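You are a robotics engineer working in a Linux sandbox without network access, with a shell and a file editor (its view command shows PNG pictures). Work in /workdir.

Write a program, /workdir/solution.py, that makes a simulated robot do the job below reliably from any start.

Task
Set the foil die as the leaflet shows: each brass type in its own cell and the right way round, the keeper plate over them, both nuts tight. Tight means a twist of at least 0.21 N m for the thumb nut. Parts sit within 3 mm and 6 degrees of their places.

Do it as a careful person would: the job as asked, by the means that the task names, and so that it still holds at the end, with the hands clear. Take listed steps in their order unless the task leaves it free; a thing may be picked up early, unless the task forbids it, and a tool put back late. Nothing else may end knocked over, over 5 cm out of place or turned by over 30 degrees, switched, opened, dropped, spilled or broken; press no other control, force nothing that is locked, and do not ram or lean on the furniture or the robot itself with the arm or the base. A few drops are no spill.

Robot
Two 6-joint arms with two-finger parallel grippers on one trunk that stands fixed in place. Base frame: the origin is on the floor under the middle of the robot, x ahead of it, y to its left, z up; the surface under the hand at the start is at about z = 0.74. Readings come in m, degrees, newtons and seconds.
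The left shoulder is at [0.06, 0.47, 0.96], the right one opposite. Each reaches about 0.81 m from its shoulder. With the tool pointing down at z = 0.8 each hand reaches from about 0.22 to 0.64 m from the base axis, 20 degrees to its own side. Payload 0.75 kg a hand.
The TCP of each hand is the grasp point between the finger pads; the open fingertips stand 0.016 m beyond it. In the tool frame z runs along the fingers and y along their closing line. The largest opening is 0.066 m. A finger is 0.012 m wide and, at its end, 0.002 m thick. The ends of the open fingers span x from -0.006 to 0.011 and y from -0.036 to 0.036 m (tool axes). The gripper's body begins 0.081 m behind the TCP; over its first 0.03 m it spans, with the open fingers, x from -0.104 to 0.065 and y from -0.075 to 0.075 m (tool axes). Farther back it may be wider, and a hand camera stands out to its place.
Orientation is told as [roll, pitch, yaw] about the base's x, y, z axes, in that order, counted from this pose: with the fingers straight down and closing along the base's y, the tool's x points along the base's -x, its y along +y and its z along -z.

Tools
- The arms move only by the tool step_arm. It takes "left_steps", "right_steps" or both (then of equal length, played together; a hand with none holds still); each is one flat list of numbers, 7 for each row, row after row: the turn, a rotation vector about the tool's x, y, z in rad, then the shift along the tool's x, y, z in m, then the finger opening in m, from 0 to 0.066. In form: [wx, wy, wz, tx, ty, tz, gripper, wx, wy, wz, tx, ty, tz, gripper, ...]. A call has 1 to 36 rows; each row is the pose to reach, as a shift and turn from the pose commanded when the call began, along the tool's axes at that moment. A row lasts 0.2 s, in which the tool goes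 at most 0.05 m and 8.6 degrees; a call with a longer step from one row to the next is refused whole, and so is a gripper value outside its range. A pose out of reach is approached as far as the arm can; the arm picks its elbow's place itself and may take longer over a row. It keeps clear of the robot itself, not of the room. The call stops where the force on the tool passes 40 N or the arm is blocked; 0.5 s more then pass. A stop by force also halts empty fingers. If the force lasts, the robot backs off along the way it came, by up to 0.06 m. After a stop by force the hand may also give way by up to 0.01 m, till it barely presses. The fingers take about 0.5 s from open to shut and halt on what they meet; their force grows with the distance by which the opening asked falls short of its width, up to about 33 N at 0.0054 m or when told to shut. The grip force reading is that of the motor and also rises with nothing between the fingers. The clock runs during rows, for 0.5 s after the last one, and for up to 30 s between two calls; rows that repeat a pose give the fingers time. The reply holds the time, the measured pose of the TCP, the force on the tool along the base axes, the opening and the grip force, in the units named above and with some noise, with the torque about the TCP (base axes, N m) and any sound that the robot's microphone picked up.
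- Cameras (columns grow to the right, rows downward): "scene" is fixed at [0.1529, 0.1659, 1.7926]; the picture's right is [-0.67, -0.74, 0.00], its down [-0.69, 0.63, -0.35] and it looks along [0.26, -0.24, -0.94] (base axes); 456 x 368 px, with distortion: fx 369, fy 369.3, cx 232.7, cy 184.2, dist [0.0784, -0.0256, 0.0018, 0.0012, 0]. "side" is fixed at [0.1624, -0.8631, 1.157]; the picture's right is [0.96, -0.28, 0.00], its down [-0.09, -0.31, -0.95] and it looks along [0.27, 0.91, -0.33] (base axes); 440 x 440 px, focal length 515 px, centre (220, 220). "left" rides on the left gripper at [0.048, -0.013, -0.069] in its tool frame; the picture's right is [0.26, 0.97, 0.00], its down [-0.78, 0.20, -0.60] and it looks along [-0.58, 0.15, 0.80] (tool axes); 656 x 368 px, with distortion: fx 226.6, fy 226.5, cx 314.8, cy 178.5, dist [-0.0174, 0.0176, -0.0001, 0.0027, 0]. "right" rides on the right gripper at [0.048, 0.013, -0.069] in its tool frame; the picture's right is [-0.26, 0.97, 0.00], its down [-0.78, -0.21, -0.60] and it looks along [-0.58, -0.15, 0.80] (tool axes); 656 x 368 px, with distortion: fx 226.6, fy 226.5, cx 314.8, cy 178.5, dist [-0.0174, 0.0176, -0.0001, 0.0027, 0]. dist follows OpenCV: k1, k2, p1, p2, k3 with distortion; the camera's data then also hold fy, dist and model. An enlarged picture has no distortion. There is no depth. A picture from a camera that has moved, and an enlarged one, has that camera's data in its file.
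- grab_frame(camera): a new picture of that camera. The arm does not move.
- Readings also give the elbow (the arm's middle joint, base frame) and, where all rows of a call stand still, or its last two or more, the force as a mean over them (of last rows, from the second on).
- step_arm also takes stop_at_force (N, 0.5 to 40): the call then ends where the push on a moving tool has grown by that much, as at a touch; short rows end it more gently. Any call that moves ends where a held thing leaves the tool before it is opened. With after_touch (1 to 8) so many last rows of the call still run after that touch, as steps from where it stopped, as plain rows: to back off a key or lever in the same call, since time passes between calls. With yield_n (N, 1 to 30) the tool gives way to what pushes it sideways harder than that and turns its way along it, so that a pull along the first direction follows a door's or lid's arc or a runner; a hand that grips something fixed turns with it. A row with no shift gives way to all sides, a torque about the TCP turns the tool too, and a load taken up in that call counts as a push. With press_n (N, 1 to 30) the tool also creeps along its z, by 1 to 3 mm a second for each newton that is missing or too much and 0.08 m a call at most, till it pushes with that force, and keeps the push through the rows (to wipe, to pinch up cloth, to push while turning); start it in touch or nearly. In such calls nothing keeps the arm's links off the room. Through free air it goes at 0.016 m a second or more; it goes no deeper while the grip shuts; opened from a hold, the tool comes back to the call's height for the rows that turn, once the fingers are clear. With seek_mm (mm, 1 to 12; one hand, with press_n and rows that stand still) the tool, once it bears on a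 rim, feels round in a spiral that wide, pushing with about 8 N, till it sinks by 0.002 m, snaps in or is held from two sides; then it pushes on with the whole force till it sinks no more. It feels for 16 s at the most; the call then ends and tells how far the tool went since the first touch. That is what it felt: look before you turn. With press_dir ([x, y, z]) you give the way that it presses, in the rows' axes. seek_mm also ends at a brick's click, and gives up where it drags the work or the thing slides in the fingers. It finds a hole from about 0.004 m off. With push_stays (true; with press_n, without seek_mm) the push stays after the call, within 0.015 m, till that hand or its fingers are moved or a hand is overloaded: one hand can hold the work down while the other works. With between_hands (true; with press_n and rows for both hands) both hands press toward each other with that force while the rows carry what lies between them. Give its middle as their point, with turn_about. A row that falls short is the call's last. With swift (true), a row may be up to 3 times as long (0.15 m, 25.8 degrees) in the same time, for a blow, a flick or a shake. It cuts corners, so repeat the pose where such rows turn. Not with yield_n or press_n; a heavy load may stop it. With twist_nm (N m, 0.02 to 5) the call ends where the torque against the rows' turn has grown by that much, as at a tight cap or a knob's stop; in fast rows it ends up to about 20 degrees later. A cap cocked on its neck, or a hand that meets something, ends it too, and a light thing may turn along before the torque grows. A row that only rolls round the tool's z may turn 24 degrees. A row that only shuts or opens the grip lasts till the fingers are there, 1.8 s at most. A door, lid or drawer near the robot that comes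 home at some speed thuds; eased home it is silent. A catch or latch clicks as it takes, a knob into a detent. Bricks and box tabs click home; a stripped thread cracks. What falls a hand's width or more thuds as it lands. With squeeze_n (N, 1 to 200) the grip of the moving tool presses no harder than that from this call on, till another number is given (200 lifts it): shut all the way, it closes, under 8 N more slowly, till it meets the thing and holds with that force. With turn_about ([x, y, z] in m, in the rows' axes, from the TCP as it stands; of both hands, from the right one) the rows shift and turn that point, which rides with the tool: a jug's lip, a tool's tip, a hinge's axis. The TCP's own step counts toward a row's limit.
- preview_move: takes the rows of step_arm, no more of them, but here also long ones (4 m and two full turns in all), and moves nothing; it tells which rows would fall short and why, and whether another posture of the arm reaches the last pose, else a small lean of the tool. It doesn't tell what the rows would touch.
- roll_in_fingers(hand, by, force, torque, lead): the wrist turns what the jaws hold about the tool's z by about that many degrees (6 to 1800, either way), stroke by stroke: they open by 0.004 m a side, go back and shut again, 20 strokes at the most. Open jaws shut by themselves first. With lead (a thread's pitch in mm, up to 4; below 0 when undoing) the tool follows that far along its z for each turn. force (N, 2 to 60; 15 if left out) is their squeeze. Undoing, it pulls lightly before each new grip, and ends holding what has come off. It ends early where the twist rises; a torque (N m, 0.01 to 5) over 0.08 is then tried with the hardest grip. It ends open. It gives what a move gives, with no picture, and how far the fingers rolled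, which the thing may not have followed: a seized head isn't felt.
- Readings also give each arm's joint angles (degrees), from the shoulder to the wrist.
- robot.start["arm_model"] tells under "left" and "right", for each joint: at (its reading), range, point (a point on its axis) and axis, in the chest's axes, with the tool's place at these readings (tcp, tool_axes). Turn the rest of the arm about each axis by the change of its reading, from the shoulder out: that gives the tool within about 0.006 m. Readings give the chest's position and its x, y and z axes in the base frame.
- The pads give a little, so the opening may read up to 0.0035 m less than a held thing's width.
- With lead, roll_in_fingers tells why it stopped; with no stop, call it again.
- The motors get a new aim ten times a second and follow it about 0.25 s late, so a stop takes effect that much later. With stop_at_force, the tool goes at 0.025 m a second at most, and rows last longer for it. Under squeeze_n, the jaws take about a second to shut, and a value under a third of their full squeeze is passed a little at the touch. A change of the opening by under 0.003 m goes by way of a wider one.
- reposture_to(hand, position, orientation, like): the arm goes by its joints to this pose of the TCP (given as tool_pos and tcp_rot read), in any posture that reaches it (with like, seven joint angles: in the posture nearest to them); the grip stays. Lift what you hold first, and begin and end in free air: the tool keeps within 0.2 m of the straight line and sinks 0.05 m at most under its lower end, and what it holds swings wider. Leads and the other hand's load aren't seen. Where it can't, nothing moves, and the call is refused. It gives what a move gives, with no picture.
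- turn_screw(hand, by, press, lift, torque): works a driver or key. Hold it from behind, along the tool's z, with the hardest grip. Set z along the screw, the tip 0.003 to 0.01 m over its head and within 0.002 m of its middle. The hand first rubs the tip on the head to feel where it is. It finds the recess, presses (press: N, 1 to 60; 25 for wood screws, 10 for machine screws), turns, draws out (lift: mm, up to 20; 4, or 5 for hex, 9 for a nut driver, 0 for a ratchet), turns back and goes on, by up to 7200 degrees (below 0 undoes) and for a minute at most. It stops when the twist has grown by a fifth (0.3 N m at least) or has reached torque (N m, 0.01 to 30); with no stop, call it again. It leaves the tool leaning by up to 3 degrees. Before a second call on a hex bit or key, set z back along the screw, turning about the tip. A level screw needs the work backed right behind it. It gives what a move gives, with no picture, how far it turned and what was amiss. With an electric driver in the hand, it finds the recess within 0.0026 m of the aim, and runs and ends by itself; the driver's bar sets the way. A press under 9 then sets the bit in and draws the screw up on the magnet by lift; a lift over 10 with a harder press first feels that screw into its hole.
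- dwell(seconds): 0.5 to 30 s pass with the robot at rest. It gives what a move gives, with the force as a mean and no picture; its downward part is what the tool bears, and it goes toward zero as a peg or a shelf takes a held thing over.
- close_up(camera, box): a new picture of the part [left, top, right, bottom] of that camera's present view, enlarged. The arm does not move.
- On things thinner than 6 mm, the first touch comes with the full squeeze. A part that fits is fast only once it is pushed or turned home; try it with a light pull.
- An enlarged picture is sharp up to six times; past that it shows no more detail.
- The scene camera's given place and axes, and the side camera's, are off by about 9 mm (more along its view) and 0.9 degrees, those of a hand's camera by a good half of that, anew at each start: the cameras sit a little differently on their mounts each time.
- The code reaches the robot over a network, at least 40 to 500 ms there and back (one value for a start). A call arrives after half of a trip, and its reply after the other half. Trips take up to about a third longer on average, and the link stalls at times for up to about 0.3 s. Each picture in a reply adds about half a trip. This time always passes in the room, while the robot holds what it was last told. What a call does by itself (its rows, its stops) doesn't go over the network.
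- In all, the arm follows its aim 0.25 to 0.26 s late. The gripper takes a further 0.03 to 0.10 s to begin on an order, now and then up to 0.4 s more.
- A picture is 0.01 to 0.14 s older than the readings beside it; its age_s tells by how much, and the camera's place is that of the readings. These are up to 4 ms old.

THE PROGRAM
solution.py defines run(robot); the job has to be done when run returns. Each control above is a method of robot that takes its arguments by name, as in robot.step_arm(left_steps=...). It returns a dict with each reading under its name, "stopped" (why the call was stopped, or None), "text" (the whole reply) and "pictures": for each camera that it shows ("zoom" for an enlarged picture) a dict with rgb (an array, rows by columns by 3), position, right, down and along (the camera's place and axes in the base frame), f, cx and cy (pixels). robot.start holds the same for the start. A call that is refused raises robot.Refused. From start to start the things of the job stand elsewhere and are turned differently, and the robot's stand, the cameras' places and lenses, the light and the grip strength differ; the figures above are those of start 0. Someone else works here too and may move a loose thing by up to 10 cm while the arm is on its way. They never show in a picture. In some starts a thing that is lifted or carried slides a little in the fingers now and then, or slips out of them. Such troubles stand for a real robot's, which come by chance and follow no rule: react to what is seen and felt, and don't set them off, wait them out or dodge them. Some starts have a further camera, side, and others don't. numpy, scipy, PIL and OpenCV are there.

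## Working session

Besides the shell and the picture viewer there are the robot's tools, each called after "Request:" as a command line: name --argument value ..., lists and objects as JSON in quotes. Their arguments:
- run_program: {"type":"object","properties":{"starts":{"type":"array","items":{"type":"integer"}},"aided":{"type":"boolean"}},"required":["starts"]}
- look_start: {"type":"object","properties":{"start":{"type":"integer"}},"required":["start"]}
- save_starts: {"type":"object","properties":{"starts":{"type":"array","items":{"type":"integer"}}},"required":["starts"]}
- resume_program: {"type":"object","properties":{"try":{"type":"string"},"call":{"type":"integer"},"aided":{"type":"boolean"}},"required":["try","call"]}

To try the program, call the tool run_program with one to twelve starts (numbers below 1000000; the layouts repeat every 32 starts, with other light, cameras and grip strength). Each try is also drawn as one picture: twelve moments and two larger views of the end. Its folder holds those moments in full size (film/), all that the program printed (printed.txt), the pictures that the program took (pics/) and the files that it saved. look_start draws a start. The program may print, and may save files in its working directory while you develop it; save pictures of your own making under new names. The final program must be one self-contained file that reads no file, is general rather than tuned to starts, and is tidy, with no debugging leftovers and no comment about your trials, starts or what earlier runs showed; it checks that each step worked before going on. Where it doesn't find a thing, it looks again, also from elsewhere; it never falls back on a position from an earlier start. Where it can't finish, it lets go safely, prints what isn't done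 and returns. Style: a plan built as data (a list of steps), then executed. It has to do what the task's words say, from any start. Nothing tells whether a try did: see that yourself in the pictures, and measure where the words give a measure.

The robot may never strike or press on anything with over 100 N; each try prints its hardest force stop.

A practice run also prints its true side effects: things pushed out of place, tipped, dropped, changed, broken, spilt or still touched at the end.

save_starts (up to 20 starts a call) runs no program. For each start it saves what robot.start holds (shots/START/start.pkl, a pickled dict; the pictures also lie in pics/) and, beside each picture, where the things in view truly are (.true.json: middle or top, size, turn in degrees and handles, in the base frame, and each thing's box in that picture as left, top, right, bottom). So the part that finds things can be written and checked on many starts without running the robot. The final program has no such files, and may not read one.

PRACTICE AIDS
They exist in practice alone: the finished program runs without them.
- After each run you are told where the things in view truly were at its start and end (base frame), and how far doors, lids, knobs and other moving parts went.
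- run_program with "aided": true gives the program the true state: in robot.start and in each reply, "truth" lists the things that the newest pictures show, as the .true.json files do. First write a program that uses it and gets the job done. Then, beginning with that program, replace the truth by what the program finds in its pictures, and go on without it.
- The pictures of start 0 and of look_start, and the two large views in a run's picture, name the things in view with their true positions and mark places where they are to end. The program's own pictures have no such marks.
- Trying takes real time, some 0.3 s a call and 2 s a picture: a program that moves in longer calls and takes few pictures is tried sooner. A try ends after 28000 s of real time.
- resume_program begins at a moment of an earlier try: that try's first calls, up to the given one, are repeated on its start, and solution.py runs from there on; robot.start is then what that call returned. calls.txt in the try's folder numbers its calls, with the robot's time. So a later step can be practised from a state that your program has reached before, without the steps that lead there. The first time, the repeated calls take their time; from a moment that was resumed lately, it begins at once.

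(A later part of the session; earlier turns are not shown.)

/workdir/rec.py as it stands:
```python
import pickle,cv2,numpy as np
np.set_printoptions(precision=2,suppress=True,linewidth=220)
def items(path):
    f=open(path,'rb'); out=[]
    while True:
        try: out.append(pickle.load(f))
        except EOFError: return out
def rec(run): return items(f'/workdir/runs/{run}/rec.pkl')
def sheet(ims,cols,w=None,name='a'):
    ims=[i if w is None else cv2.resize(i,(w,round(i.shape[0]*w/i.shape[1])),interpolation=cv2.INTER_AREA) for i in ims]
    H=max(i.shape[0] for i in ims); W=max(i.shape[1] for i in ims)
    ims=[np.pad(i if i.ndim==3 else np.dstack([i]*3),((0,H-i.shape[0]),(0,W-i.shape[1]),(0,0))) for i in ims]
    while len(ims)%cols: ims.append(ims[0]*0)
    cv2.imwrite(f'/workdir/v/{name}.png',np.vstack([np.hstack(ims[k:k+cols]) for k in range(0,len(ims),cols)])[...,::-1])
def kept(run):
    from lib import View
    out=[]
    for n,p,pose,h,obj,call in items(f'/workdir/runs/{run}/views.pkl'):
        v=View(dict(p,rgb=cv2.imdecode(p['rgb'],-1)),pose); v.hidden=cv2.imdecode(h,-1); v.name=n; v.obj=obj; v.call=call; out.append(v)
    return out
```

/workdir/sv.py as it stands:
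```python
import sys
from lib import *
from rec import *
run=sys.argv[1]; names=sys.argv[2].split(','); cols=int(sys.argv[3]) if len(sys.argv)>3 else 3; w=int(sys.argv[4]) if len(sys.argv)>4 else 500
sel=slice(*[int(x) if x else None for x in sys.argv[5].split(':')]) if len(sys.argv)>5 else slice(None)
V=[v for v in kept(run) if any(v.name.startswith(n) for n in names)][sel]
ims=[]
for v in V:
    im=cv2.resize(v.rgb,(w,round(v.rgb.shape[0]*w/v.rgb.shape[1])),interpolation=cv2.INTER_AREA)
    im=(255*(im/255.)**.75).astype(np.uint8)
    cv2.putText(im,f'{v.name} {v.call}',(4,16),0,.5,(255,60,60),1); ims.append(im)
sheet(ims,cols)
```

Request:
run_program --starts '[98,99,100,101,102,103,104,105]'

```text
start 98: the program ran to its end; ended at 638 s after 345 calls; force stops 0; side effects: none; picture: runs/024_start98/film.png
truly, at the start (base frame, m): letter b type middle [0.38, -0.229, 0.754], turned -57.0 degrees; letter r type middle [0.38, 0.232, 0.754], turned -120.0 degrees; letter i type middle [0.452, 0.359, 0.754], turned 164.0 degrees; letter m type middle [0.6, -0.312, 0.754], turned 162.0 degrees; letter c type middle [0.382, 0.181, 0.754], turned 49.0 degrees; letter a type middle [0.583, -0.368, 0.754], turned 156.0 degrees; letter s type middle [0.478, 0.31, 0.754], turned -62.0 degrees; letter k type middle [0.377, -0.162, 0.754], turned -112.0 degrees; diamond type middle [0.487, 0.213, 0.754], turned -57.0 degrees; letter n type middle [0.57, -0.188, 0.754], turned 67.0 degrees; letter o type middle [0.433, 0.195, 0.754], turned -92.0 degrees; figure eight type middle [0.501, -0.249, 0.754], turned 98.0 degrees; diamond type middle [0.536, 0.223, 0.754], turned 132.0 degrees; keeper plate middle [0.641, 0.03, 0.761], turned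 -84.0 degrees; thumb nut middle [0.567, 0.297, 0.75], turned -164.0 degrees; thumb nut middle [0.651, -0.15, 0.75], turned -123.0 degrees
truly, at the end (base frame, m): letter b type middle [0.506, -0.07, 0.764], turned -90.0 degrees; letter r type middle [0.506, -0.05, 0.764], turned -90.0 degrees; letter i type middle [0.506, -0.03, 0.764], turned 90.0 degrees; letter m type middle [0.506, -0.01, 0.764], turned -89.0 degrees; letter c type middle [0.506, 0.01, 0.764], turned -90.0 degrees; letter a type middle [0.506, 0.029, 0.764], turned -90.0 degrees; letter s type middle [0.549, 0.15, 0.748], turned -154.0 degrees; letter k type middle [0.377, -0.162, 0.754], turned -112.0 degrees; diamond type middle [0.486, 0.213, 0.754], turned -57.0 degrees; letter n type middle [0.57, -0.188, 0.754], turned 67.0 degrees; letter o type middle [0.433, 0.195, 0.754], turned -92.0 degrees; figure eight type middle [0.501, -0.249, 0.754], turned 98.0 degrees; diamond type middle [0.537, 0.224, 0.754], turned 132.0 degrees; keeper plate middle [0.641, 0.03, 0.761], turned -84.0 degrees; thumb nut middle [0.567, 0.297, 0.75], turned -164.0 degrees; thumb nut middle [0.651, -0.15, 0.75], turned -123.0 degrees
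set a type the left arm was stopped
set a type the S is not found
set a type the S is not found
set a type the S is not found
Not done: set a type

start 99: the program ran to its end; ended at 546 s after 230 calls; force stops 0; side effects: fd type is still touched; picture: runs/024_start99/film.png
truly, at the start (base frame, m): letter b type middle [0.384, -0.086, 0.754], turned -172.0 degrees; letter r type middle [0.445, 0.233, 0.754], turned -124.0 degrees; letter i type middle [0.666, 0.308, 0.754], turned -119.0 degrees; letter m type middle [0.44, -0.21, 0.754], turned -78.0 degrees; letter c type middle [0.293, 0.054, 0.754], turned 120.0 degrees; letter a type middle [0.608, -0.345, 0.754], turned 20.0 degrees; letter s type middle [0.506, 0.368, 0.754], turned 9.0 degrees; letter k type middle [0.356, -0.229, 0.754], turned 0.0 degrees; diamond type middle [0.575, 0.336, 0.754], turned 14.0 degrees; letter n type middle [0.55, -0.257, 0.754], turned -68.0 degrees; letter o type middle [0.486, 0.279, 0.754], turned -70.0 degrees; figure eight type middle [0.488, -0.267, 0.754], turned -6.0 degrees; diamond type middle [0.559, 0.253, 0.754], turned -83.0 degrees; keeper plate middle [0.654, 0.042, 0.761], turned -90.0 degrees; thumb nut middle [0.739, 0.226, 0.75], turned 85.0 degrees; thumb nut middle [0.632, -0.128, 0.75], turned 173.0 degrees
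truly, at the end (base frame, m): letter b type middle [0.506, -0.051, 0.764], turned -90.0 degrees; letter r type middle [0.506, -0.031, 0.764], turned -90.0 degrees; letter i type middle [0.506, -0.01, 0.764], turned -90.0 degrees; letter m type middle [0.506, 0.01, 0.764], turned -90.0 degrees; letter c type middle [0.504, 0.016, 0.793], turned -90.0 degrees; letter a type middle [0.608, -0.345, 0.754], turned 20.0 degrees; letter s type middle [0.506, 0.368, 0.754], turned 9.0 degrees; letter k type middle [0.356, -0.229, 0.754], turned 0.0 degrees; diamond type middle [0.575, 0.336, 0.754], turned 14.0 degrees; letter n type middle [0.55, -0.257, 0.754], turned -68.0 degrees; letter o type middle [0.486, 0.279, 0.754], turned -70.0 degrees; figure eight type middle [0.488, -0.267, 0.754], turned -6.0 degrees; diamond type middle [0.559, 0.253, 0.754], turned -83.0 degrees; keeper plate middle [0.654, 0.042, 0.761], turned -90.0 degrees; thumb nut middle [0.739, 0.226, 0.75], turned 85.0 degrees; thumb nut middle [0.632, -0.128, 0.75], turned 173.0 degrees
set a type does not go in
~~~^^^^^
  File "solution.py", line 1545, in run
    execute(Job(robot),PLAN)
    ~~~~~~~^^^^^^^^^^^^^^^^^
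  File "solution.py", line 1496, in execute
    job.recover()
    ~~~~~~~~~~~^^
  File "solution.py", line 1456, in recover
    raise Trouble("still holding")
<run_path>.Trouble: still holding

start 100: the program ran to its end; ended at 871 s after 383 calls; force stops 2, the hardest at 40 N; side effects: none; picture: runs/024_start100/film.png
truly, at the start (base frame, m): letter b type middle [0.523, -0.296, 0.754], turned -94.0 degrees; letter r type middle [0.374, 0.026, 0.754], turned 5.0 degrees; letter i type middle [0.57, 0.227, 0.754], turned -67.0 degrees; letter m type middle [0.523, -0.336, 0.754], turned 55.0 degrees; letter c type middle [0.305, 0.092, 0.754], turned 143.0 degrees; letter a type middle [0.454, -0.438, 0.754], turned -160.0 degrees; letter s type middle [0.355, 0.267, 0.754], turned 112.0 degrees; letter k type middle [0.336, -0.172, 0.754], turned 38.0 degrees; diamond type middle [0.508, 0.159, 0.754], turned -86.0 degrees; letter n type middle [0.612, -0.269, 0.754], turned -56.0 degrees; letter o type middle [0.394, 0.19, 0.754], turned -93.0 degrees; figure eight type middle [0.623, -0.22, 0.754], turned 132.0 degrees; diamond type middle [0.571, 0.149, 0.754], turned -53.0 degrees; keeper plate middle [0.623, -0.027, 0.761], turned -97.0 degrees; thumb nut middle [0.66, 0.223, 0.75], turned -94.0 degrees; thumb nut middle [0.682, -0.285, 0.75], turned -21.0 degrees
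truly, at the end (base frame, m): letter b type middle [0.506, -0.12, 0.764], turned -90.0 degrees; letter r type middle [0.506, -0.1, 0.764], turned -90.0 degrees; letter i type middle [0.506, -0.08, 0.764], turned -90.0 degrees; letter m type middle [0.506, -0.06, 0.764], turned -90.0 degrees; letter c type middle [0.506, -0.04, 0.764], turned -90.0 degrees; letter a type middle [0.506, -0.02, 0.764], turned -90.0 degrees; letter s type middle [0.506, 0.0, 0.764], turned -90.0 degrees; letter k type middle [0.506, 0.02, 0.764], turned -90.0 degrees; diamond type middle [0.444, -0.01, 0.764], turned -90.0 degrees; letter n type middle [0.612, -0.269, 0.754], turned -56.0 degrees; letter o type middle [0.394, 0.19, 0.754], turned -93.0 degrees; figure eight type middle [0.623, -0.22, 0.754], turned 132.0 degrees; diamond type middle [0.571, 0.149, 0.754], turned -53.0 degrees; keeper plate middle [0.623, -0.027, 0.761], turned -97.0 degrees; thumb nut middle [0.66, 0.223, 0.75], turned -94.0 degrees; thumb nut middle [0.682, -0.285, 0.75], turned -21.0 degrees
set a type the left arm was stopped
set a type the 8 needs another grip
set a type the right arm was stopped
set a type the right arm was stopped
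set a type the 8 needs another grip
Not done: set a type

start 101: the program ran to its end; ended at 1029 s after 439 calls; force stops 0; side effects: none; picture: runs/024_start101/film.png
truly, at the start (base frame, m): letter b type middle [0.505, -0.213, 0.754], turned -40.0 degrees; letter r type middle [0.435, 0.203, 0.754], turned 147.0 degrees; letter i type middle [0.577, 0.254, 0.754], turned -80.0 degrees; letter m type middle [0.383, -0.314, 0.754], turned -60.0 degrees; letter c type middle [0.283, 0.029, 0.754], turned -10.0 degrees; letter a type middle [0.583, -0.266, 0.754], turned 45.0 degrees; letter s type middle [0.483, 0.376, 0.754], turned 87.0 degrees; letter k type middle [0.37, -0.174, 0.754], turned -28.0 degrees; diamond type middle [0.346, 0.314, 0.754], turned 59.0 degrees; letter n type middle [0.445, -0.181, 0.754], turned -86.0 degrees; letter o type middle [0.375, 0.155, 0.754], turned -56.0 degrees; figure eight type middle [0.465, -0.298, 0.754], turned 96.0 degrees; diamond type middle [0.581, 0.187, 0.754], turned -61.0 degrees; keeper plate middle [0.644, -0.03, 0.761], turned -81.0 degrees; thumb nut middle [0.65, 0.15, 0.75], turned 135.0 degrees; thumb nut middle [0.56, -0.32, 0.75], turned -6.0 degrees
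truly, at the end (base frame, m): letter b type middle [0.506, -0.07, 0.764], turned -90.0 degrees; letter r type middle [0.506, -0.05, 0.764], turned -90.0 degrees; letter i type middle [0.506, -0.03, 0.764], turned -90.0 degrees; letter m type middle [0.506, -0.01, 0.764], turned -90.0 degrees; letter c type middle [0.506, 0.01, 0.764], turned -90.0 degrees; letter a type middle [0.506, 0.03, 0.764], turned -90.0 degrees; letter s type middle [0.506, 0.05, 0.764], turned -90.0 degrees; letter k type middle [0.506, 0.07, 0.764], turned -90.0 degrees; diamond type middle [0.444, 0.039, 0.764], turned 90.0 degrees; letter n type middle [0.444, -0.021, 0.764], turned -90.0 degrees; letter o type middle [0.444, -0.001, 0.764], turned -90.0 degrees; figure eight type middle [0.444, 0.02, 0.764], turned -90.0 degrees; diamond type middle [0.444, -0.04, 0.764], turned -89.0 degrees; keeper plate middle [0.644, -0.03, 0.761], turned -81.0 degrees; thumb nut middle [0.65, 0.15, 0.75], turned 135.0 degrees; thumb nut middle [0.56, -0.32, 0.75], turned -6.0 degrees
lay the keeper the keeper is not where it was
lay the keeper the keeper is not where it was
lay the keeper the keeper is not where it was
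lay the keeper the keeper is not where it was
Not done: lay the keeper

start 102: the program ran to its end; ended at 913 s after 486 calls; force stops 0; side effects: none; picture: runs/024_start102/film.png
truly, at the start (base frame, m): letter b type middle [0.49, -0.258, 0.754], turned 140.0 degrees; letter r type middle [0.562, 0.12, 0.754], turned -100.0 degrees; letter i type middle [0.608, 0.241, 0.754], turned -110.0 degrees; letter m type middle [0.381, -0.354, 0.754], turned 121.0 degrees; letter c type middle [0.462, 0.162, 0.754], turned -52.0 degrees; letter a type middle [0.465, -0.366, 0.754], turned -78.0 degrees; letter s type middle [0.409, 0.194, 0.754], turned -42.0 degrees; letter k type middle [0.302, -0.174, 0.754], turned 13.0 degrees; diamond type middle [0.36, 0.242, 0.754], turned -35.0 degrees; letter n type middle [0.613, -0.229, 0.754], turned -72.0 degrees; letter o type middle [0.472, 0.236, 0.754], turned -93.0 degrees; figure eight type middle [0.419, -0.289, 0.754], turned -94.0 degrees; diamond type middle [0.57, 0.184, 0.754], turned -99.0 degrees; keeper plate middle [0.648, -0.06, 0.761], turned -93.0 degrees; thumb nut middle [0.691, 0.194, 0.75], turned -160.0 degrees; thumb nut middle [0.583, -0.372, 0.75], turned -54.0 degrees
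truly, at the end (base frame, m): letter b type middle [0.506, -0.12, 0.764], turned -90.0 degrees; letter r type middle [0.506, -0.1, 0.764], turned -90.0 degrees; letter i type middle [0.506, -0.08, 0.764], turned -90.0 degrees; letter m type middle [0.506, -0.06, 0.764], turned -90.0 degrees; letter c type middle [0.506, -0.04, 0.764], turned -90.0 degrees; letter a type middle [0.506, -0.02, 0.764], turned -90.0 degrees; letter s type middle [0.506, 0.0, 0.764], turned -91.0 degrees; letter k type middle [0.506, 0.019, 0.764], turned -90.0 degrees; diamond type middle [0.444, -0.011, 0.764], turned -90.0 degrees; letter n type middle [0.444, -0.07, 0.764], turned -90.0 degrees; letter o type middle [0.444, -0.05, 0.764], turned -90.0 degrees; figure eight type middle [0.444, -0.03, 0.764], turned -90.0 degrees; diamond type middle [0.615, 0.188, 0.753], turned -94.0 degrees; keeper plate middle [0.648, -0.06, 0.761], turned -93.0 degrees; thumb nut middle [0.691, 0.194, 0.75], turned -160.0 degrees; thumb nut middle [0.583, -0.372, 0.75], turned -54.0 degrees
set a type the left arm was stopped
set a type the diamond is not found
set a type the diamond is not found
set a type the diamond is not found
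set a type the diamond is not found
Not done: set a type

start 103: the program ran to its end; ended at 1056 s after 407 calls; force stops 1, the hardest at 40 N; side effects: fd keeper is still touched; picture: runs/024_start103/film.png
truly, at the start (base frame, m): letter b type middle [0.551, -0.323, 0.754], turned 99.0 degrees; letter r type middle [0.492, 0.108, 0.754], turned -111.0 degrees; letter i type middle [0.688, 0.252, 0.754], turned -173.0 degrees; letter m type middle [0.316, -0.348, 0.754], turned 40.0 degrees; letter c type middle [0.391, 0.092, 0.754], turned -52.0 degrees; letter a type middle [0.473, -0.38, 0.754], turned -82.0 degrees; letter s type middle [0.575, 0.294, 0.754], turned 74.0 degrees; letter k type middle [0.441, -0.339, 0.754], turned -73.0 degrees; diamond type middle [0.349, 0.204, 0.754], turned -90.0 degrees; letter n type middle [0.617, -0.3, 0.754], turned -135.0 degrees; letter o type middle [0.559, 0.174, 0.754], turned -62.0 degrees; figure eight type middle [0.616, -0.371, 0.754], turned -63.0 degrees; diamond type middle [0.581, 0.101, 0.754], turned -139.0 degrees; keeper plate middle [0.642, -0.09, 0.761], turned -89.0 degrees; thumb nut middle [0.694, 0.136, 0.75], turned -119.0 degrees; thumb nut middle [0.668, -0.336, 0.75], turned -34.0 degrees
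truly, at the end (base frame, m): letter b type middle [0.506, -0.17, 0.764], turned -90.0 degrees; letter r type middle [0.506, -0.151, 0.764], turned -90.0 degrees; letter i type middle [0.506, -0.13, 0.764], turned 90.0 degrees; letter m type middle [0.506, -0.11, 0.764], turned -90.0 degrees; letter c type middle [0.506, -0.09, 0.764], turned -90.0 degrees; letter a type middle [0.506, -0.071, 0.764], turned -90.0 degrees; letter s type middle [0.506, -0.05, 0.764], turned -90.0 degrees; letter k type middle [0.506, -0.03, 0.764], turned -90.0 degrees; diamond type middle [0.444, -0.141, 0.764], turned -90.0 degrees; letter n type middle [0.444, -0.121, 0.764], turned -90.0 degrees; letter o type middle [0.444, -0.1, 0.764], turned -90.0 degrees; figure eight type middle [0.443, -0.081, 0.764], turned -90.0 degrees; diamond type middle [0.444, -0.06, 0.764], turned -90.0 degrees; keeper plate middle [0.608, -0.093, 0.771], turned -89.0 degrees; thumb nut middle [0.694, 0.136, 0.75], turned -119.0 degrees; thumb nut middle [0.668, -0.336, 0.75], turned -34.0 degrees
lay the keeper the right arm was stopped
~~~^^^^^
  File "solution.py", line 1545, in run
    execute(Job(robot),PLAN)
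    ~~~~~~~^^^^^^^^^^^^^^^^^
  File "solution.py", line 1496, in execute
    job.recover()
    ~~~~~~~~~~~^^
  File "solution.py", line 1456, in recover
    raise Trouble("still holding")
<run_path>.Trouble: still holding

start 104: the program ran to its end; ended at 690 s after 374 calls; force stops 0; side effects: none; picture: runs/024_start104/film.png
truly, at the start (base frame, m): letter b type middle [0.525, -0.213, 0.754], turned -18.0 degrees; letter r type middle [0.463, 0.23, 0.754], turned 89.0 degrees; letter i type middle [0.598, 0.253, 0.754], turned 99.0 degrees; letter m type middle [0.359, -0.295, 0.754], turned 6.0 degrees; letter c type middle [0.359, 0.148, 0.754], turned -126.0 degrees; letter a type middle [0.447, -0.311, 0.754], turned -104.0 degrees; letter s type middle [0.456, 0.328, 0.754], turned 19.0 degrees; letter k type middle [0.336, -0.163, 0.754], turned 85.0 degrees; diamond type middle [0.293, 0.257, 0.754], turned -172.0 degrees; letter n type middle [0.637, -0.182, 0.754], turned -5.0 degrees; letter o type middle [0.54, 0.307, 0.754], turned -121.0 degrees; figure eight type middle [0.516, -0.3, 0.754], turned -10.0 degrees; diamond type middle [0.575, 0.203, 0.754], turned 76.0 degrees; keeper plate middle [0.622, 0.0, 0.761], turned -90.0 degrees; thumb nut middle [0.646, 0.206, 0.75], turned 67.0 degrees; thumb nut middle [0.605, -0.32, 0.75], turned -37.0 degrees
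truly, at the end (base frame, m): letter b type middle [0.506, -0.071, 0.764], turned -90.0 degrees; letter r type middle [0.506, -0.05, 0.764], turned -90.0 degrees; letter i type middle [0.506, -0.03, 0.764], turned 90.0 degrees; letter m type middle [0.506, -0.011, 0.764], turned -90.0 degrees; letter c type middle [0.506, 0.01, 0.764], turned -90.0 degrees; letter a type middle [0.506, 0.03, 0.764], turned -90.0 degrees; letter s type middle [0.444, 0.322, 0.748], turned 122.0 degrees; letter k type middle [0.336, -0.163, 0.754], turned 85.0 degrees; diamond type middle [0.293, 0.257, 0.754], turned -172.0 degrees; letter n type middle [0.637, -0.182, 0.754], turned -5.0 degrees; letter o type middle [0.54, 0.307, 0.754], turned -121.0 degrees; figure eight type middle [0.516, -0.3, 0.754], turned -10.0 degrees; diamond type middle [0.575, 0.203, 0.754], turned 76.0 degrees; keeper plate middle [0.622, 0.0, 0.761], turned -90.0 degrees; thumb nut middle [0.646, 0.206, 0.75], turned 67.0 degrees; thumb nut middle [0.605, -0.32, 0.75], turned -37.0 degrees
set a type the left arm was stopped
set a type the S is not found
set a type the S is not found
set a type the S is not found
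Not done: set a type

start 105: the program ran to its end; ended at 1103 s after 447 calls; force stops 1, the hardest at 40 N; side effects: fd keeper is still touched; picture: runs/024_start105/film.png
truly, at the start (base frame, m): letter b type middle [0.563, -0.292, 0.754], turned -146.0 degrees; letter r type middle [0.452, 0.153, 0.754], turned -35.0 degrees; letter i type middle [0.629, 0.139, 0.754], turned 118.0 degrees; letter m type middle [0.513, -0.346, 0.754], turned -25.0 degrees; letter c type middle [0.398, 0.173, 0.754], turned -157.0 degrees; letter a type middle [0.395, -0.461, 0.754], turned -96.0 degrees; letter s type middle [0.66, 0.229, 0.754], turned -147.0 degrees; letter k type middle [0.256, -0.148, 0.754], turned -75.0 degrees; diamond type middle [0.531, 0.256, 0.754], turned 177.0 degrees; letter n type middle [0.514, -0.244, 0.754], turned -55.0 degrees; letter o type middle [0.442, 0.229, 0.754], turned 127.0 degrees; figure eight type middle [0.415, -0.245, 0.754], turned -112.0 degrees; diamond type middle [0.521, 0.144, 0.754], turned -28.0 degrees; keeper plate middle [0.62, -0.043, 0.761], turned -89.0 degrees; thumb nut middle [0.687, 0.142, 0.75], turned 107.0 degrees; thumb nut middle [0.646, -0.222, 0.75], turned -91.0 degrees
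truly, at the end (base frame, m): letter b type middle [0.506, -0.12, 0.764], turned -90.0 degrees; letter r type middle [0.506, -0.101, 0.764], turned -90.0 degrees; letter i type middle [0.506, -0.08, 0.764], turned 90.0 degrees; letter m type middle [0.506, -0.06, 0.764], turned -90.0 degrees; letter c type middle [0.506, -0.04, 0.764], turned -90.0 degrees; letter a type middle [0.506, -0.02, 0.764], turned -90.0 degrees; letter s type middle [0.506, 0.0, 0.764], turned -90.0 degrees; letter k type middle [0.506, 0.02, 0.764], turned -90.0 degrees; diamond type middle [0.444, -0.09, 0.764], turned 90.0 degrees; letter n type middle [0.444, -0.071, 0.764], turned 90.0 degrees; letter o type middle [0.444, -0.05, 0.764], turned -89.0 degrees; figure eight type middle [0.444, -0.03, 0.764], turned -89.0 degrees; diamond type middle [0.444, -0.01, 0.764], turned -90.0 degrees; keeper plate middle [0.603, -0.055, 0.763], turned -89.0 degrees; thumb nut middle [0.687, 0.142, 0.75], turned 107.0 degrees; thumb nut middle [0.646, -0.222, 0.75], turned -91.0 degrees
set a type the o is not in the right hand
lay the keeper the right arm was stopped
~~~^^^^^
  File "solution.py", line 1545, in run
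    execute(Job(robot),PLAN)
    ~~~~~~~^^^^^^^^^^^^^^^^^
  File "solution.py", line 1496, in execute
    job.recover()
    ~~~~~~~~~~~^^
  File "solution.py", line 1456, in recover
    raise Trouble("still holding")
<run_path>.Trouble: still holding
```

```bash
cd /workdir; for s in 98 99 100 101 102 103 104 105; do echo "#### $s"; grep -v '^spot' runs/024_start$s/log.txt | grep -n -B7 -m3 'TROUBLE' | cut -c1-170 | head -34; done
```

```text
#### 98
125-seated A 0.98 88 0.47 [ 0.7 -0.5  0.3 -0.3  0.2  0.1]
126-== call 223 (10, 'set a type', ([0, 1, 2, 3], 2)) t 568.2 real 318
127-MOVE S left lean 12 0.022 [0.49 0.3 ] None
128-refind S 0.98 134 0.73 [-0.3  0.6 -0.2 -0.1  0.4 -0.5]
129-at grip [ 1.2 -2.5  1.6 -0.3 -0.2 -0.1]
130-gripped 0.0212 22.1
131-  #231 STOPPED step_arm stopped in row 12 (left hand): the held thing left the tool; the commanded pose is now the measured one
132:TROUBLE set a type the left arm was stopped
133-find keeper 200 0.62 [650.2  14.9 763.8  -0.3  -0.4   5.6]
134-== call 252 (10, 'set a type', ([0, 1, 2, 3], 2)) t 599.5 real 344
135:TROUBLE set a type the S is not found
136-find keeper 213 0.66 [650.1  15.  764.   -0.3  -0.4   5.6]
137-== call 283 (10, 'set a type', ([0, 1, 2, 3], 2)) t 599.5 real 362
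138:TROUBLE set a type the S is not found
#### 99
125-hold C 0.84 77 0.54 [ 0.1  1.8  1.1  5.9  0.4 -0.2] 0.0213
126-die 176 0.81 [ 0.  -0.   0.7  0.1  0.  -0. ]
127-entry [ 3.  -5.5 27.6 -8.1 -4.5  0.7]
128-entry [ 4.9 -7.3 28.1 -8.2 -4.9  0.5]
129-down  [ 6.3 -9.4 27.4 -9.4 -4.7  1.4] [-10.5, 7.8, 30.9]
130-slide [ 7.7 -9.8 27.3 -9.7 -5.5  1.3] [11.5, -9.9, 32.4]
131-home  [  7.9 -11.6  26.   -2.8  -1.7   0.8] [-13.0, 10.1, 29.1]
132:TROUBLE set a type does not go in
#### 100
87-seated B 0.98 105 0.5 [-0.   0.  -0.5 -0.1 -0.4 -0.2]
88-== call 146 (8, 'set a type', ([0, 1, 2, 3], 0)) t 343.3 real 197
89-MOVE S left lean 22 0.022 [0.34 0.26] None
90-refind S 0.97 140 0.75 [ 1.5 -0.7 -0.5 -0.3 -0.3  0. ]
91-at grip [ 0.1 -0.3  0.4  0.  -0.  -0. ]
92-gripped 0.0214 24.3
93-  #153 STOPPED step_arm stopped in row 8 (left hand): the held thing left the tool; the commanded pose is now the measured one
94:TROUBLE set a type the left arm was stopped
--
183-down  [ 1.7 -1.   7.  -7.  -4.2  0.2] [0.0, 1.5, 10.6]
184-slide [ 0.3 -0.2  5.4 -7.4 -4.4  0.2] [13.0, -15.4, -5.7]
185-home  [ 0.3 -0.  -0.1 -0.1 -0.  -0.1] [-13.8, 16.6, 2.8]
186-seated diamond 0.98 93 0.55 [ 0.  -0.2  0.   0.1  0.2 -0.1]
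187-== call 307 (13, 'set a type', ([8, 9, 10, 11, 12], 1)) t 738.6 real 420
188-MOVE 8 right lean 12 0.022 [ 0.6  -0.23] None
189-refind 8 0.98 157 0.8 [-2.1  1.6 -0.2  0.2 -0.3 -0.4]
190:TROUBLE set a type the 8 needs another grip
191-find keeper 221 0.69 [603.3 -34.4 761.4  -0.3  -0.3  -7.4]
192-== call 325 (13, 'set a type', ([8, 9, 10, 11, 12], 1)) t 771.7 real 443
193-MOVE 8 right lean 12 0.022 [ 0.6  -0.23] None
194-refind 8 0.97 145 0.74 [-1.8  1.4 -0.1  0.3 -0.2 -0.1]
195-  #331 STOPPED step_arm stopped in row 8 (right hand): the force on the tool passed its limit at 40 N (the readings are from after the stop); the commanded pose is no
196:TROUBLE set a type the right arm was stopped
#### 101
225-down  [ 1.1  1.2  5.9  7.  -3.9 -0.1] [-4.1, -3.3, 2.5]
226-slide [ 0.   1.1  6.1  7.5 -4.2 -0.3] [14.6, 13.2, -5.6]
227-home  [ 0.6  1.1 -0.3  0.3  0.1  0.1] [-11.8, -12.0, 2.7]
228-seated diamond 0.98 83 0.46 [-0.4 -0.1 -0.1 -0.4  0.1  0.5]
229-== call 371 (17, 'lay the keeper', ()) t 944.2 real 543
230-refind keeper 0.38 50 0.19 [-1.   2.6 -3.   0.1  0.3  0.1]
231-refind keeper 0.41 54 0.21 [-0.8  2.2 -3.1  0.1  0.3  0.1]
232:TROUBLE lay the keeper the keeper is not where it was
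233-find keeper 170 0.53 [642.4 -34.9 772.4   1.5  -2.2   8.4]
234-== call 388 (17, 'lay the keeper', ()) t 959.7 real 557
235-refind keeper 0.55 72 0.27 [-0.1  2.5 -3.2 -0.1  0.1  0.4]
236-refind keeper 0.53 70 0.27 [-0.4  2.4 -2.7  0.1  0.3  0.4]
237:TROUBLE lay the keeper the keeper is not where it was
238-find keeper 166 0.52 [642.6 -35.  772.    1.4  -2.1   8.4]
239-== call 405 (17, 'lay the keeper', ()) t 981.8 real 575
240-refind keeper 0.58 76 0.29 [-0.6  2.4 -2.7  0.1  0.3  0.4]
241-refind keeper 0.55 72 0.27 [-0.6  2.6 -3.   0.   0.3  0.4]
242:TROUBLE lay the keeper the keeper is not where it was
#### 102
157-seated C 0.98 66 0.52 [-0.2  0.  -0.1 -0.3 -0.2 -1.1]
158-== call 265 (12, 'set a type', ([8, 9, 10, 11, 12], 0)) t 636.4 real 361
159-MOVE diamond left lean 12 0.022 [0.58 0.17] None
160-refind diamond 0.98 121 0.73 [ 0.1 -1.1 -0.2  0.1 -0.2 -0.1]
161-at grip [ 0.8 -0.6 -2.1 -0.2  0.1 -0.1]
162-gripped 0.0214 21.9
163-  #273 STOPPED step_arm stopped in row 10 (left hand): the held thing left the tool; the commanded pose is now the measured one
164:TROUBLE set a type the left arm was stopped
--
224-entry [ 0.3  1.1 12.   6.9 -3.9 -0.3]
225-entry [ 0.3  1.1 12.   6.9 -3.9 -0.3]
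226-down  [ 0.6  1.3  5.8  6.9 -3.9  0. ] [-6.9, -5.2, 4.6]
227-slide [-0.2  0.5  4.7  7.4 -4.3 -0.1] [12.5, 11.8, -6.7]
228-home  [-0.2 -0.  -0.1  0.1 -0.  -0.2] [-10.1, -10.0, 3.2]
229-seated N 0.99 128 0.57 [-0.5 -1.   0.6 -0.7  0.  -0.5]
230-== call 385 (16, 'set a type', ([8, 9, 10, 11, 12], 4)) t 890.1 real 520
231:TROUBLE set a type the diamond is not found
232-find keeper 252 0.78 [655.9 -76.3 760.6  -0.6  -0.3  -3.2]
233-== call 411 (16, 'set a type', ([8, 9, 10, 11, 12], 4)) t 896.5 real 535
234:TROUBLE set a type the diamond is not found
#### 103
240-seated diamond 0.99 84 0.49 [ 0.2  0.  -0.  -0.4  0.1 -0.2]
241-== call 398 (17, 'lay the keeper', ()) t 1033.7 real 576
242-KEEPER right lean 38 1.1248591032032442
243-refind keeper 1.35 135 0.68 [ 2.6 -3.3 -8.9  0.2  0.1 -0.3]
244-at grip [-0.3  0.8 -0.4  0.1 -0.  -0.1]
245-gripped 0.0315 33.0
246-  #406 STOPPED step_arm stopped in row 4 (right hand): the force on the tool passed its limit at 40 N (the readings are from after the stop); the commanded pose is no
247:TROUBLE lay the keeper the right arm was stopped
#### 104
125-seated A 0.98 118 0.62 [ 0.9 -0.2  0.2  0.   0.1  0. ]
126-== call 225 (10, 'set a type', ([0, 1, 2, 3], 2)) t 579.9 real 318
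127-MOVE S left lean 12 0.022 [0.43 0.33] None
128-refind S 0.98 150 0.79 [ 1.  -0.1  0.2 -0.4 -0.2 -0.1]
129-at grip [-0.   0.7  0.5  0.2  0.2  0.1]
130-gripped 0.0211 33.3
131-  #230 STOPPED step_arm stopped in row 10 (left hand): the held thing left the tool; the commanded pose is now the measured one
132:TROUBLE set a type the left arm was stopped
133-find keeper 257 0.8 [596.    0.5 758.    0.1   0.7  -0.5]
134-== call 254 (10, 'set a type', ([0, 1, 2, 3], 2)) t 607.6 real 346
135:TROUBLE set a type the S is not found
136-find keeper 241 0.75 [596.3   0.4 757.4  -0.    0.8  -0.5]
137-== call 294 (10, 'set a type', ([0, 1, 2, 3], 2)) t 607.6 real 374
138:TROUBLE set a type the S is not found
#### 105
194-gripped 0.0211 32.7
195-hold o 0.87 99 0.77 [-0.9  0.6  0.5  0.4 -0.1 -0.7] 0.0211
196-put [-1.1  2.6  3.1  0.5  0.3  0. ]
197-MOVE o right lean 12 0.022 [ 0.3 -0. ] None
198-refind o 0.99 123 0.77 [-0.2 -2.5  0.2 -0.1 -0.   0.7]
199-at grip [-0.5 -0.7  0.7 -0.2  0.2 -0.1]
200-gripped 0.0 24.9
201:TROUBLE set a type the o is not in the right hand
--
258-drawn [-43.3  -0.5  -3.1 -52.3 144.3  12.3] [19.0, 13.8, -4.3]
259-find keeper 144 0.45 [596.4 -34.4 763.1   1.4  -3.1   1.5]
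260-KEEPER right lean 34 0.8855467940715142
261-refind keeper 1.09 106 0.55 [ 1.2 -5.1 -6.7 -0.1  1.4  1.3]
262-at grip [-0.8  0.  -0.4 -0.2  0.1  0.1]
263-gripped 0.0317 32.9
264-  #446 STOPPED step_arm stopped in row 9 (right hand): the force on the tool passed its limit at 40 N (the readings are from after the stop); the commanded pose is no
265:TROUBLE lay the keeper the right arm was stopped
```

```bash
cd /workdir && grep -v '^spot' runs/024_start99/log.txt | sed -n 96,131p | cut -c1-150; echo; grep -v '^spot' runs/024_start100/log.txt | sed -n 187,220p | cut -c1-250; cat > dc.py <<'E'
import sys
from rec import *
from lib import *
R=rec(sys.argv[1]); a,b=int(sys.argv[2]),int(sys.argv[3]); side=sys.argv[4]
for n in range(a,b+1):
    name,k,r=R[n]
    if side+'_tool_pos' not in r: print(n,name); continue
    rows=len(k.get(side+'_steps',[]))//7
    print(n,name,rows,'t',r['time'],r[side+'_tool_pos'],r[side+'_tcp_rot'],'F',r[side+'_contact_force'],'o',r[side+'_opening'],r[side+'_grip_force'],'q',np.delete(r[side+'_joint angles'],2),(r['stopped'] or '')[:60])
E
python3 dc.py 024_start103 398 407 right; python3 dc.py 024_start105 438 447 right
```

```text
home  [ 0.5  1.  -0.3  0.  -0.5 -0. ] [-17.5, -13.7, 2.9]
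seated B 0.98 135 0.64 [ 0.   0.1 -0.1 -0.1 -0.1 -0.2]
== call 175 (8, 'set a type', ([0, 1, 2, 3], 0)) t 393.6 real 231
MOVE C right lean 12 0.022 [0.27 0.07] (array([0.3, 0. ]), 40)
refind C 0.3 6 0.04 [ 11.7   4.8   0.3   0.1  -0.  138.5]
refind C 0.98 132 0.84 [10.5 17.   1.1  0.3  0.1  0.4]
at grip [-0.7 -0.8  0.5 -0.2  0.   0. ]
gripped 0.021 32.4
hold C 0.9 100 0.75 [-1.4 -0.7  0.8 -0.2  0.3  0. ] 0.021
put [ 2.3  1.   3.5  0.1 -0.4  0.1]
MOVE C left lean 22 0.022 [0.3 0. ] None
refind C 0.38 0 0.0 [ -0.5 -10.    0.    0.    0.  160. ]
refind C 0.96 111 0.65 [12.6 15.   0.2  0.1  0.  -0. ]
at grip [ 0.5  0.7 -0.5  0.1 -0.  -0. ]
gripped 0.021 32.8
hold C 0.84 72 0.52 [ 1.6 -0.4  0.8 -0.7 -0.  -0.2] 0.021
die 162 0.83 [-0.1  0.3  0.8  0.1  0.  -0. ]
entry [ 3.9 -4.7 28.8 -8.1 -4.9  0.3]
entry [ 5.3 -6.  28.8 -8.4 -5.   0.5]
down  [ 7.7 -8.  28.3 -8.9 -5.6  0.8] [0.0, 1.1, 20.5]
slide [ 7.8 -8.6 28.1 -9.6 -5.7  1.3] [9.7, -6.7, 21.1]
home  [ 8.5 -9.3 26.6 -2.6 -2.   0.8] [-12.2, 9.8, 19.9]
hold C 0.84 69 0.49 [-0.   0.2  0.2  0.3  1.3  0.4] 0.0213
die 166 0.82 [-0.1  0.3  0.5  0.1 -0.  -0.1]
entry [ 4.2 -7.4 28.5 -8.4 -4.6  0.6]
entry [ 4.4 -7.8 28.8 -8.4 -5.   0.4]
down  [ 5.3 -9.4 28.1 -9.  -5.2  0.5] [-2.5, 1.7, 26.5]
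slide [  5.1 -10.5  27.2  -9.5  -5.5   1. ] [3.4, -3.6, 25.4]
home  [  6.  -11.9  25.3  -2.4  -1.9   0.4] [-16.2, 10.9, 25.3]
hold C 0.84 77 0.54 [ 0.1  1.8  1.1  5.9  0.4 -0.2] 0.0213
die 176 0.81 [ 0.  -0.   0.7  0.1  0.  -0. ]
entry [ 3.  -5.5 27.6 -8.1 -4.5  0.7]
entry [ 4.9 -7.3 28.1 -8.2 -4.9  0.5]
down  [ 6.3 -9.4 27.4 -9.4 -4.7  1.4] [-10.5, 7.8, 30.9]
slide [ 7.7 -9.8 27.3 -9.7 -5.5  1.3] [11.5, -9.9, 32.4]
home  [  7.9 -11.6  26.   -2.8  -1.7   0.8] [-13.0, 10.1, 29.1]

== call 307 (13, 'set a type', ([8, 9, 10, 11, 12], 1)) t 738.6 real 420
MOVE 8 right lean 12 0.022 [ 0.6  -0.23] None
refind 8 0.98 157 0.8 [-2.1  1.6 -0.2  0.2 -0.3 -0.4]
TROUBLE set a type the 8 needs another grip
find keeper 221 0.69 [603.3 -34.4 761.4  -0.3  -0.3  -7.4]
== call 325 (13, 'set a type', ([8, 9, 10, 11, 12], 1)) t 771.7 real 443
MOVE 8 right lean 12 0.022 [ 0.6  -0.23] None
refind 8 0.97 145 0.74 [-1.8  1.4 -0.1  0.3 -0.2 -0.1]
  #331 STOPPED step_arm stopped in row 8 (right hand): the force on the tool passed its limit at 40 N (the readings are from after the stop); the commanded pose is now the measured one
TROUBLE set a type the right arm was stopped
find keeper 216 0.67 [603.4 -34.4 761.1  -0.2  -0.3  -7.3]
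== call 346 (13, 'set a type', ([8, 9, 10, 11, 12], 1)) t 807.7 real 463
MOVE 8 right lean 12 0.022 [ 0.6  -0.23] None
refind 8 0.98 146 0.74 [-1.6  1.4 -0.2  0.3 -0.2 -0.3]
  #351 STOPPED step_arm stopped in row 6 (right hand): the force on the tool passed its limit at 40 N (the readings are from after the stop); the commanded pose is now the measured one
TROUBLE set a type the right arm was stopped
find keeper 204 0.63 [603.4 -34.4 761.1  -0.3  -0.2  -7.4]
== call 366 (13, 'set a type', ([8, 9, 10, 11, 12], 1)) t 840.6 real 482
MOVE 8 right lean 12 0.022 [ 0.6  -0.23] None
refind 8 0.98 153 0.78 [-1.7  1.5 -0.7  0.3 -0.2 -0.4]
TROUBLE set a type the 8 needs another grip
find keeper 210 0.65 [603.3 -34.4 761.3  -0.4  -0.2  -7.4]
real time 500 calls 383
398 close_up
399 step_arm 28 t 1040.6 [0.6271, -0.0765, 0.8414] [-0.4, -39.9, 1.0] F [5.3, 4.9, -0.8] o 0.0462 0.1 q [ 41.8  62.4  37.5 -32.2  52.7  54.4] 
400 close_up
401 step_arm 16 t 1045.2 [0.6314, -0.0789, 0.7843] [0.2, -39.9, 0.6] F [-2.5, -1.8, 0.1] o 0.0462 0.0 q [ 41.3  68.1  37.1 -34.2  47.7  57.9] 
402 step_arm 6 t 1047.1 [0.6316, -0.0786, 0.7842] [0.2, -40.0, 0.7] F [-8.7, -8.0, -0.4] o 0.0462 0.1 q [ 41.3  68.1  37.2 -34.3  47.6  57.9] 
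403 step_arm 6 t 1049.1 [0.6299, -0.0782, 0.7812] [0.0, -39.9, 0.8] F [6.0, 5.8, -1.8] o 0.0462 0.0 q [ 41.4  68.2  37.6 -34.5  47.4  58.3] 
404 step_arm 3 t 1050.5 [0.6296, -0.0787, 0.7816] [-0.1, -39.7, 0.7] F [-11.7, -10.3, 0.1] o 0.0315 33.0 q [ 41.4  68.1  37.5 -34.3  47.7  58.1] 
405 step_arm 10 t 1053.4 [0.6296, -0.079, 0.8223] [-0.7, -39.3, 1.2] F [5.9, 5.7, -5.1] o 0.0315 33.4 q [ 41.4  64.6  36.6 -32.1  52.   54.4] 
406 step_arm 19 t 1055.0 [0.5956, -0.0838, 0.7912] [-1.9, -37.4, 2.0] F [-13.7, -12.8, 0.8] o 0.0315 33.1 q [ 43.2  59.7  51.8 -36.2  45.9  62.3] stopped in row 4 (right hand): the force on the tool passed 
407 reposture_to 0 t 1056.0 [0.5961, -0.0831, 0.7907] [-1.8, -37.4, 2.1] F [7.8, 7.5, -4.5] o 0.0315 32.7 q [ 43.2  59.8  51.8 -36.1  45.8  62.1] 
438 close_up
439 close_up
440 step_arm 36 t 1090.1 [0.6114, -0.0709, 0.8411] [5.7, -34.8, -6.3] F [-18.2, -16.1, 1.0] o 0.0457 0.0 q [ 41.9  60.7  39.  -26.1  54.3  56.8] 
441 step_arm 6 t 1092.1 [0.5999, -0.0473, 0.829] [7.0, -35.3, -6.7] F [5.8, 3.8, -2.3] o 0.0457 0.1 q [ 44.2  63.4  36.2 -27.   54.3  59.6] 
442 close_up
443 step_arm 15 t 1096.0 [0.6028, -0.0517, 0.7778] [6.9, -34.3, -5.5] F [-2.4, -3.6, -0.2] o 0.0457 0.1 q [ 43.4  67.7  37.2 -26.9  49.2  59.8] 
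444 step_arm 6 t 1097.9 [0.6024, -0.0529, 0.7759] [6.4, -34.3, -5.2] F [0.0, 0.6, -0.9] o 0.0457 0.7 q [ 43.3  67.9  37.2 -27.   49.3  59.6] 
445 step_arm 3 t 1099.2 [0.6023, -0.0527, 0.776] [6.5, -34.2, -5.2] F [9.1, 9.4, 0.1] o 0.0317 32.9 q [ 43.3  67.9  37.2 -26.9  49.3  59.6] 
446 step_arm 10 t 1101.6 [0.5946, -0.059, 0.7764] [4.3, -31.7, -4.8] F [10.9, 11.1, -2.4] o 0.0317 33.1 q [ 43.3  67.2  37.5 -25.3  52.7  58.3] stopped in row 9 (right hand): the force on the tool passed 
447 reposture_to 0 t 1102.5 [0.5948, -0.0592, 0.7774] [4.4, -31.8, -5.1] F [-11.6, -11.4, -2.8] o 0.0317 33.0 q [ 43.3  67.1  37.3 -25.3  52.8  58.5] 
```

```bash
cd /workdir && python3 - <<'E'
import glob,cv2,numpy as np
from rec import *
ims=[]
for s in (99,100,103,105):
    fs=sorted(glob.glob(f'runs/024_start{s}/film/*')); print(s,[f.split('/')[-1] for f in fs][-4:])
E
python3 sv.py 024_start99 'hold C,die' 2 640 -4:
```

```text
99 ['08_293s.png', '09_367s.png', '10_443s.png', '11_546s.png']
100 ['08_452s.png', '09_569s.png', '10_788s.png', '11_871s.png']
103 ['08_643s.png', '09_845s.png', '10_939s.png', '11_1056s.png']
105 ['08_650s.png', '09_846s.png', '10_941s.png', '11_1103s.png']
```

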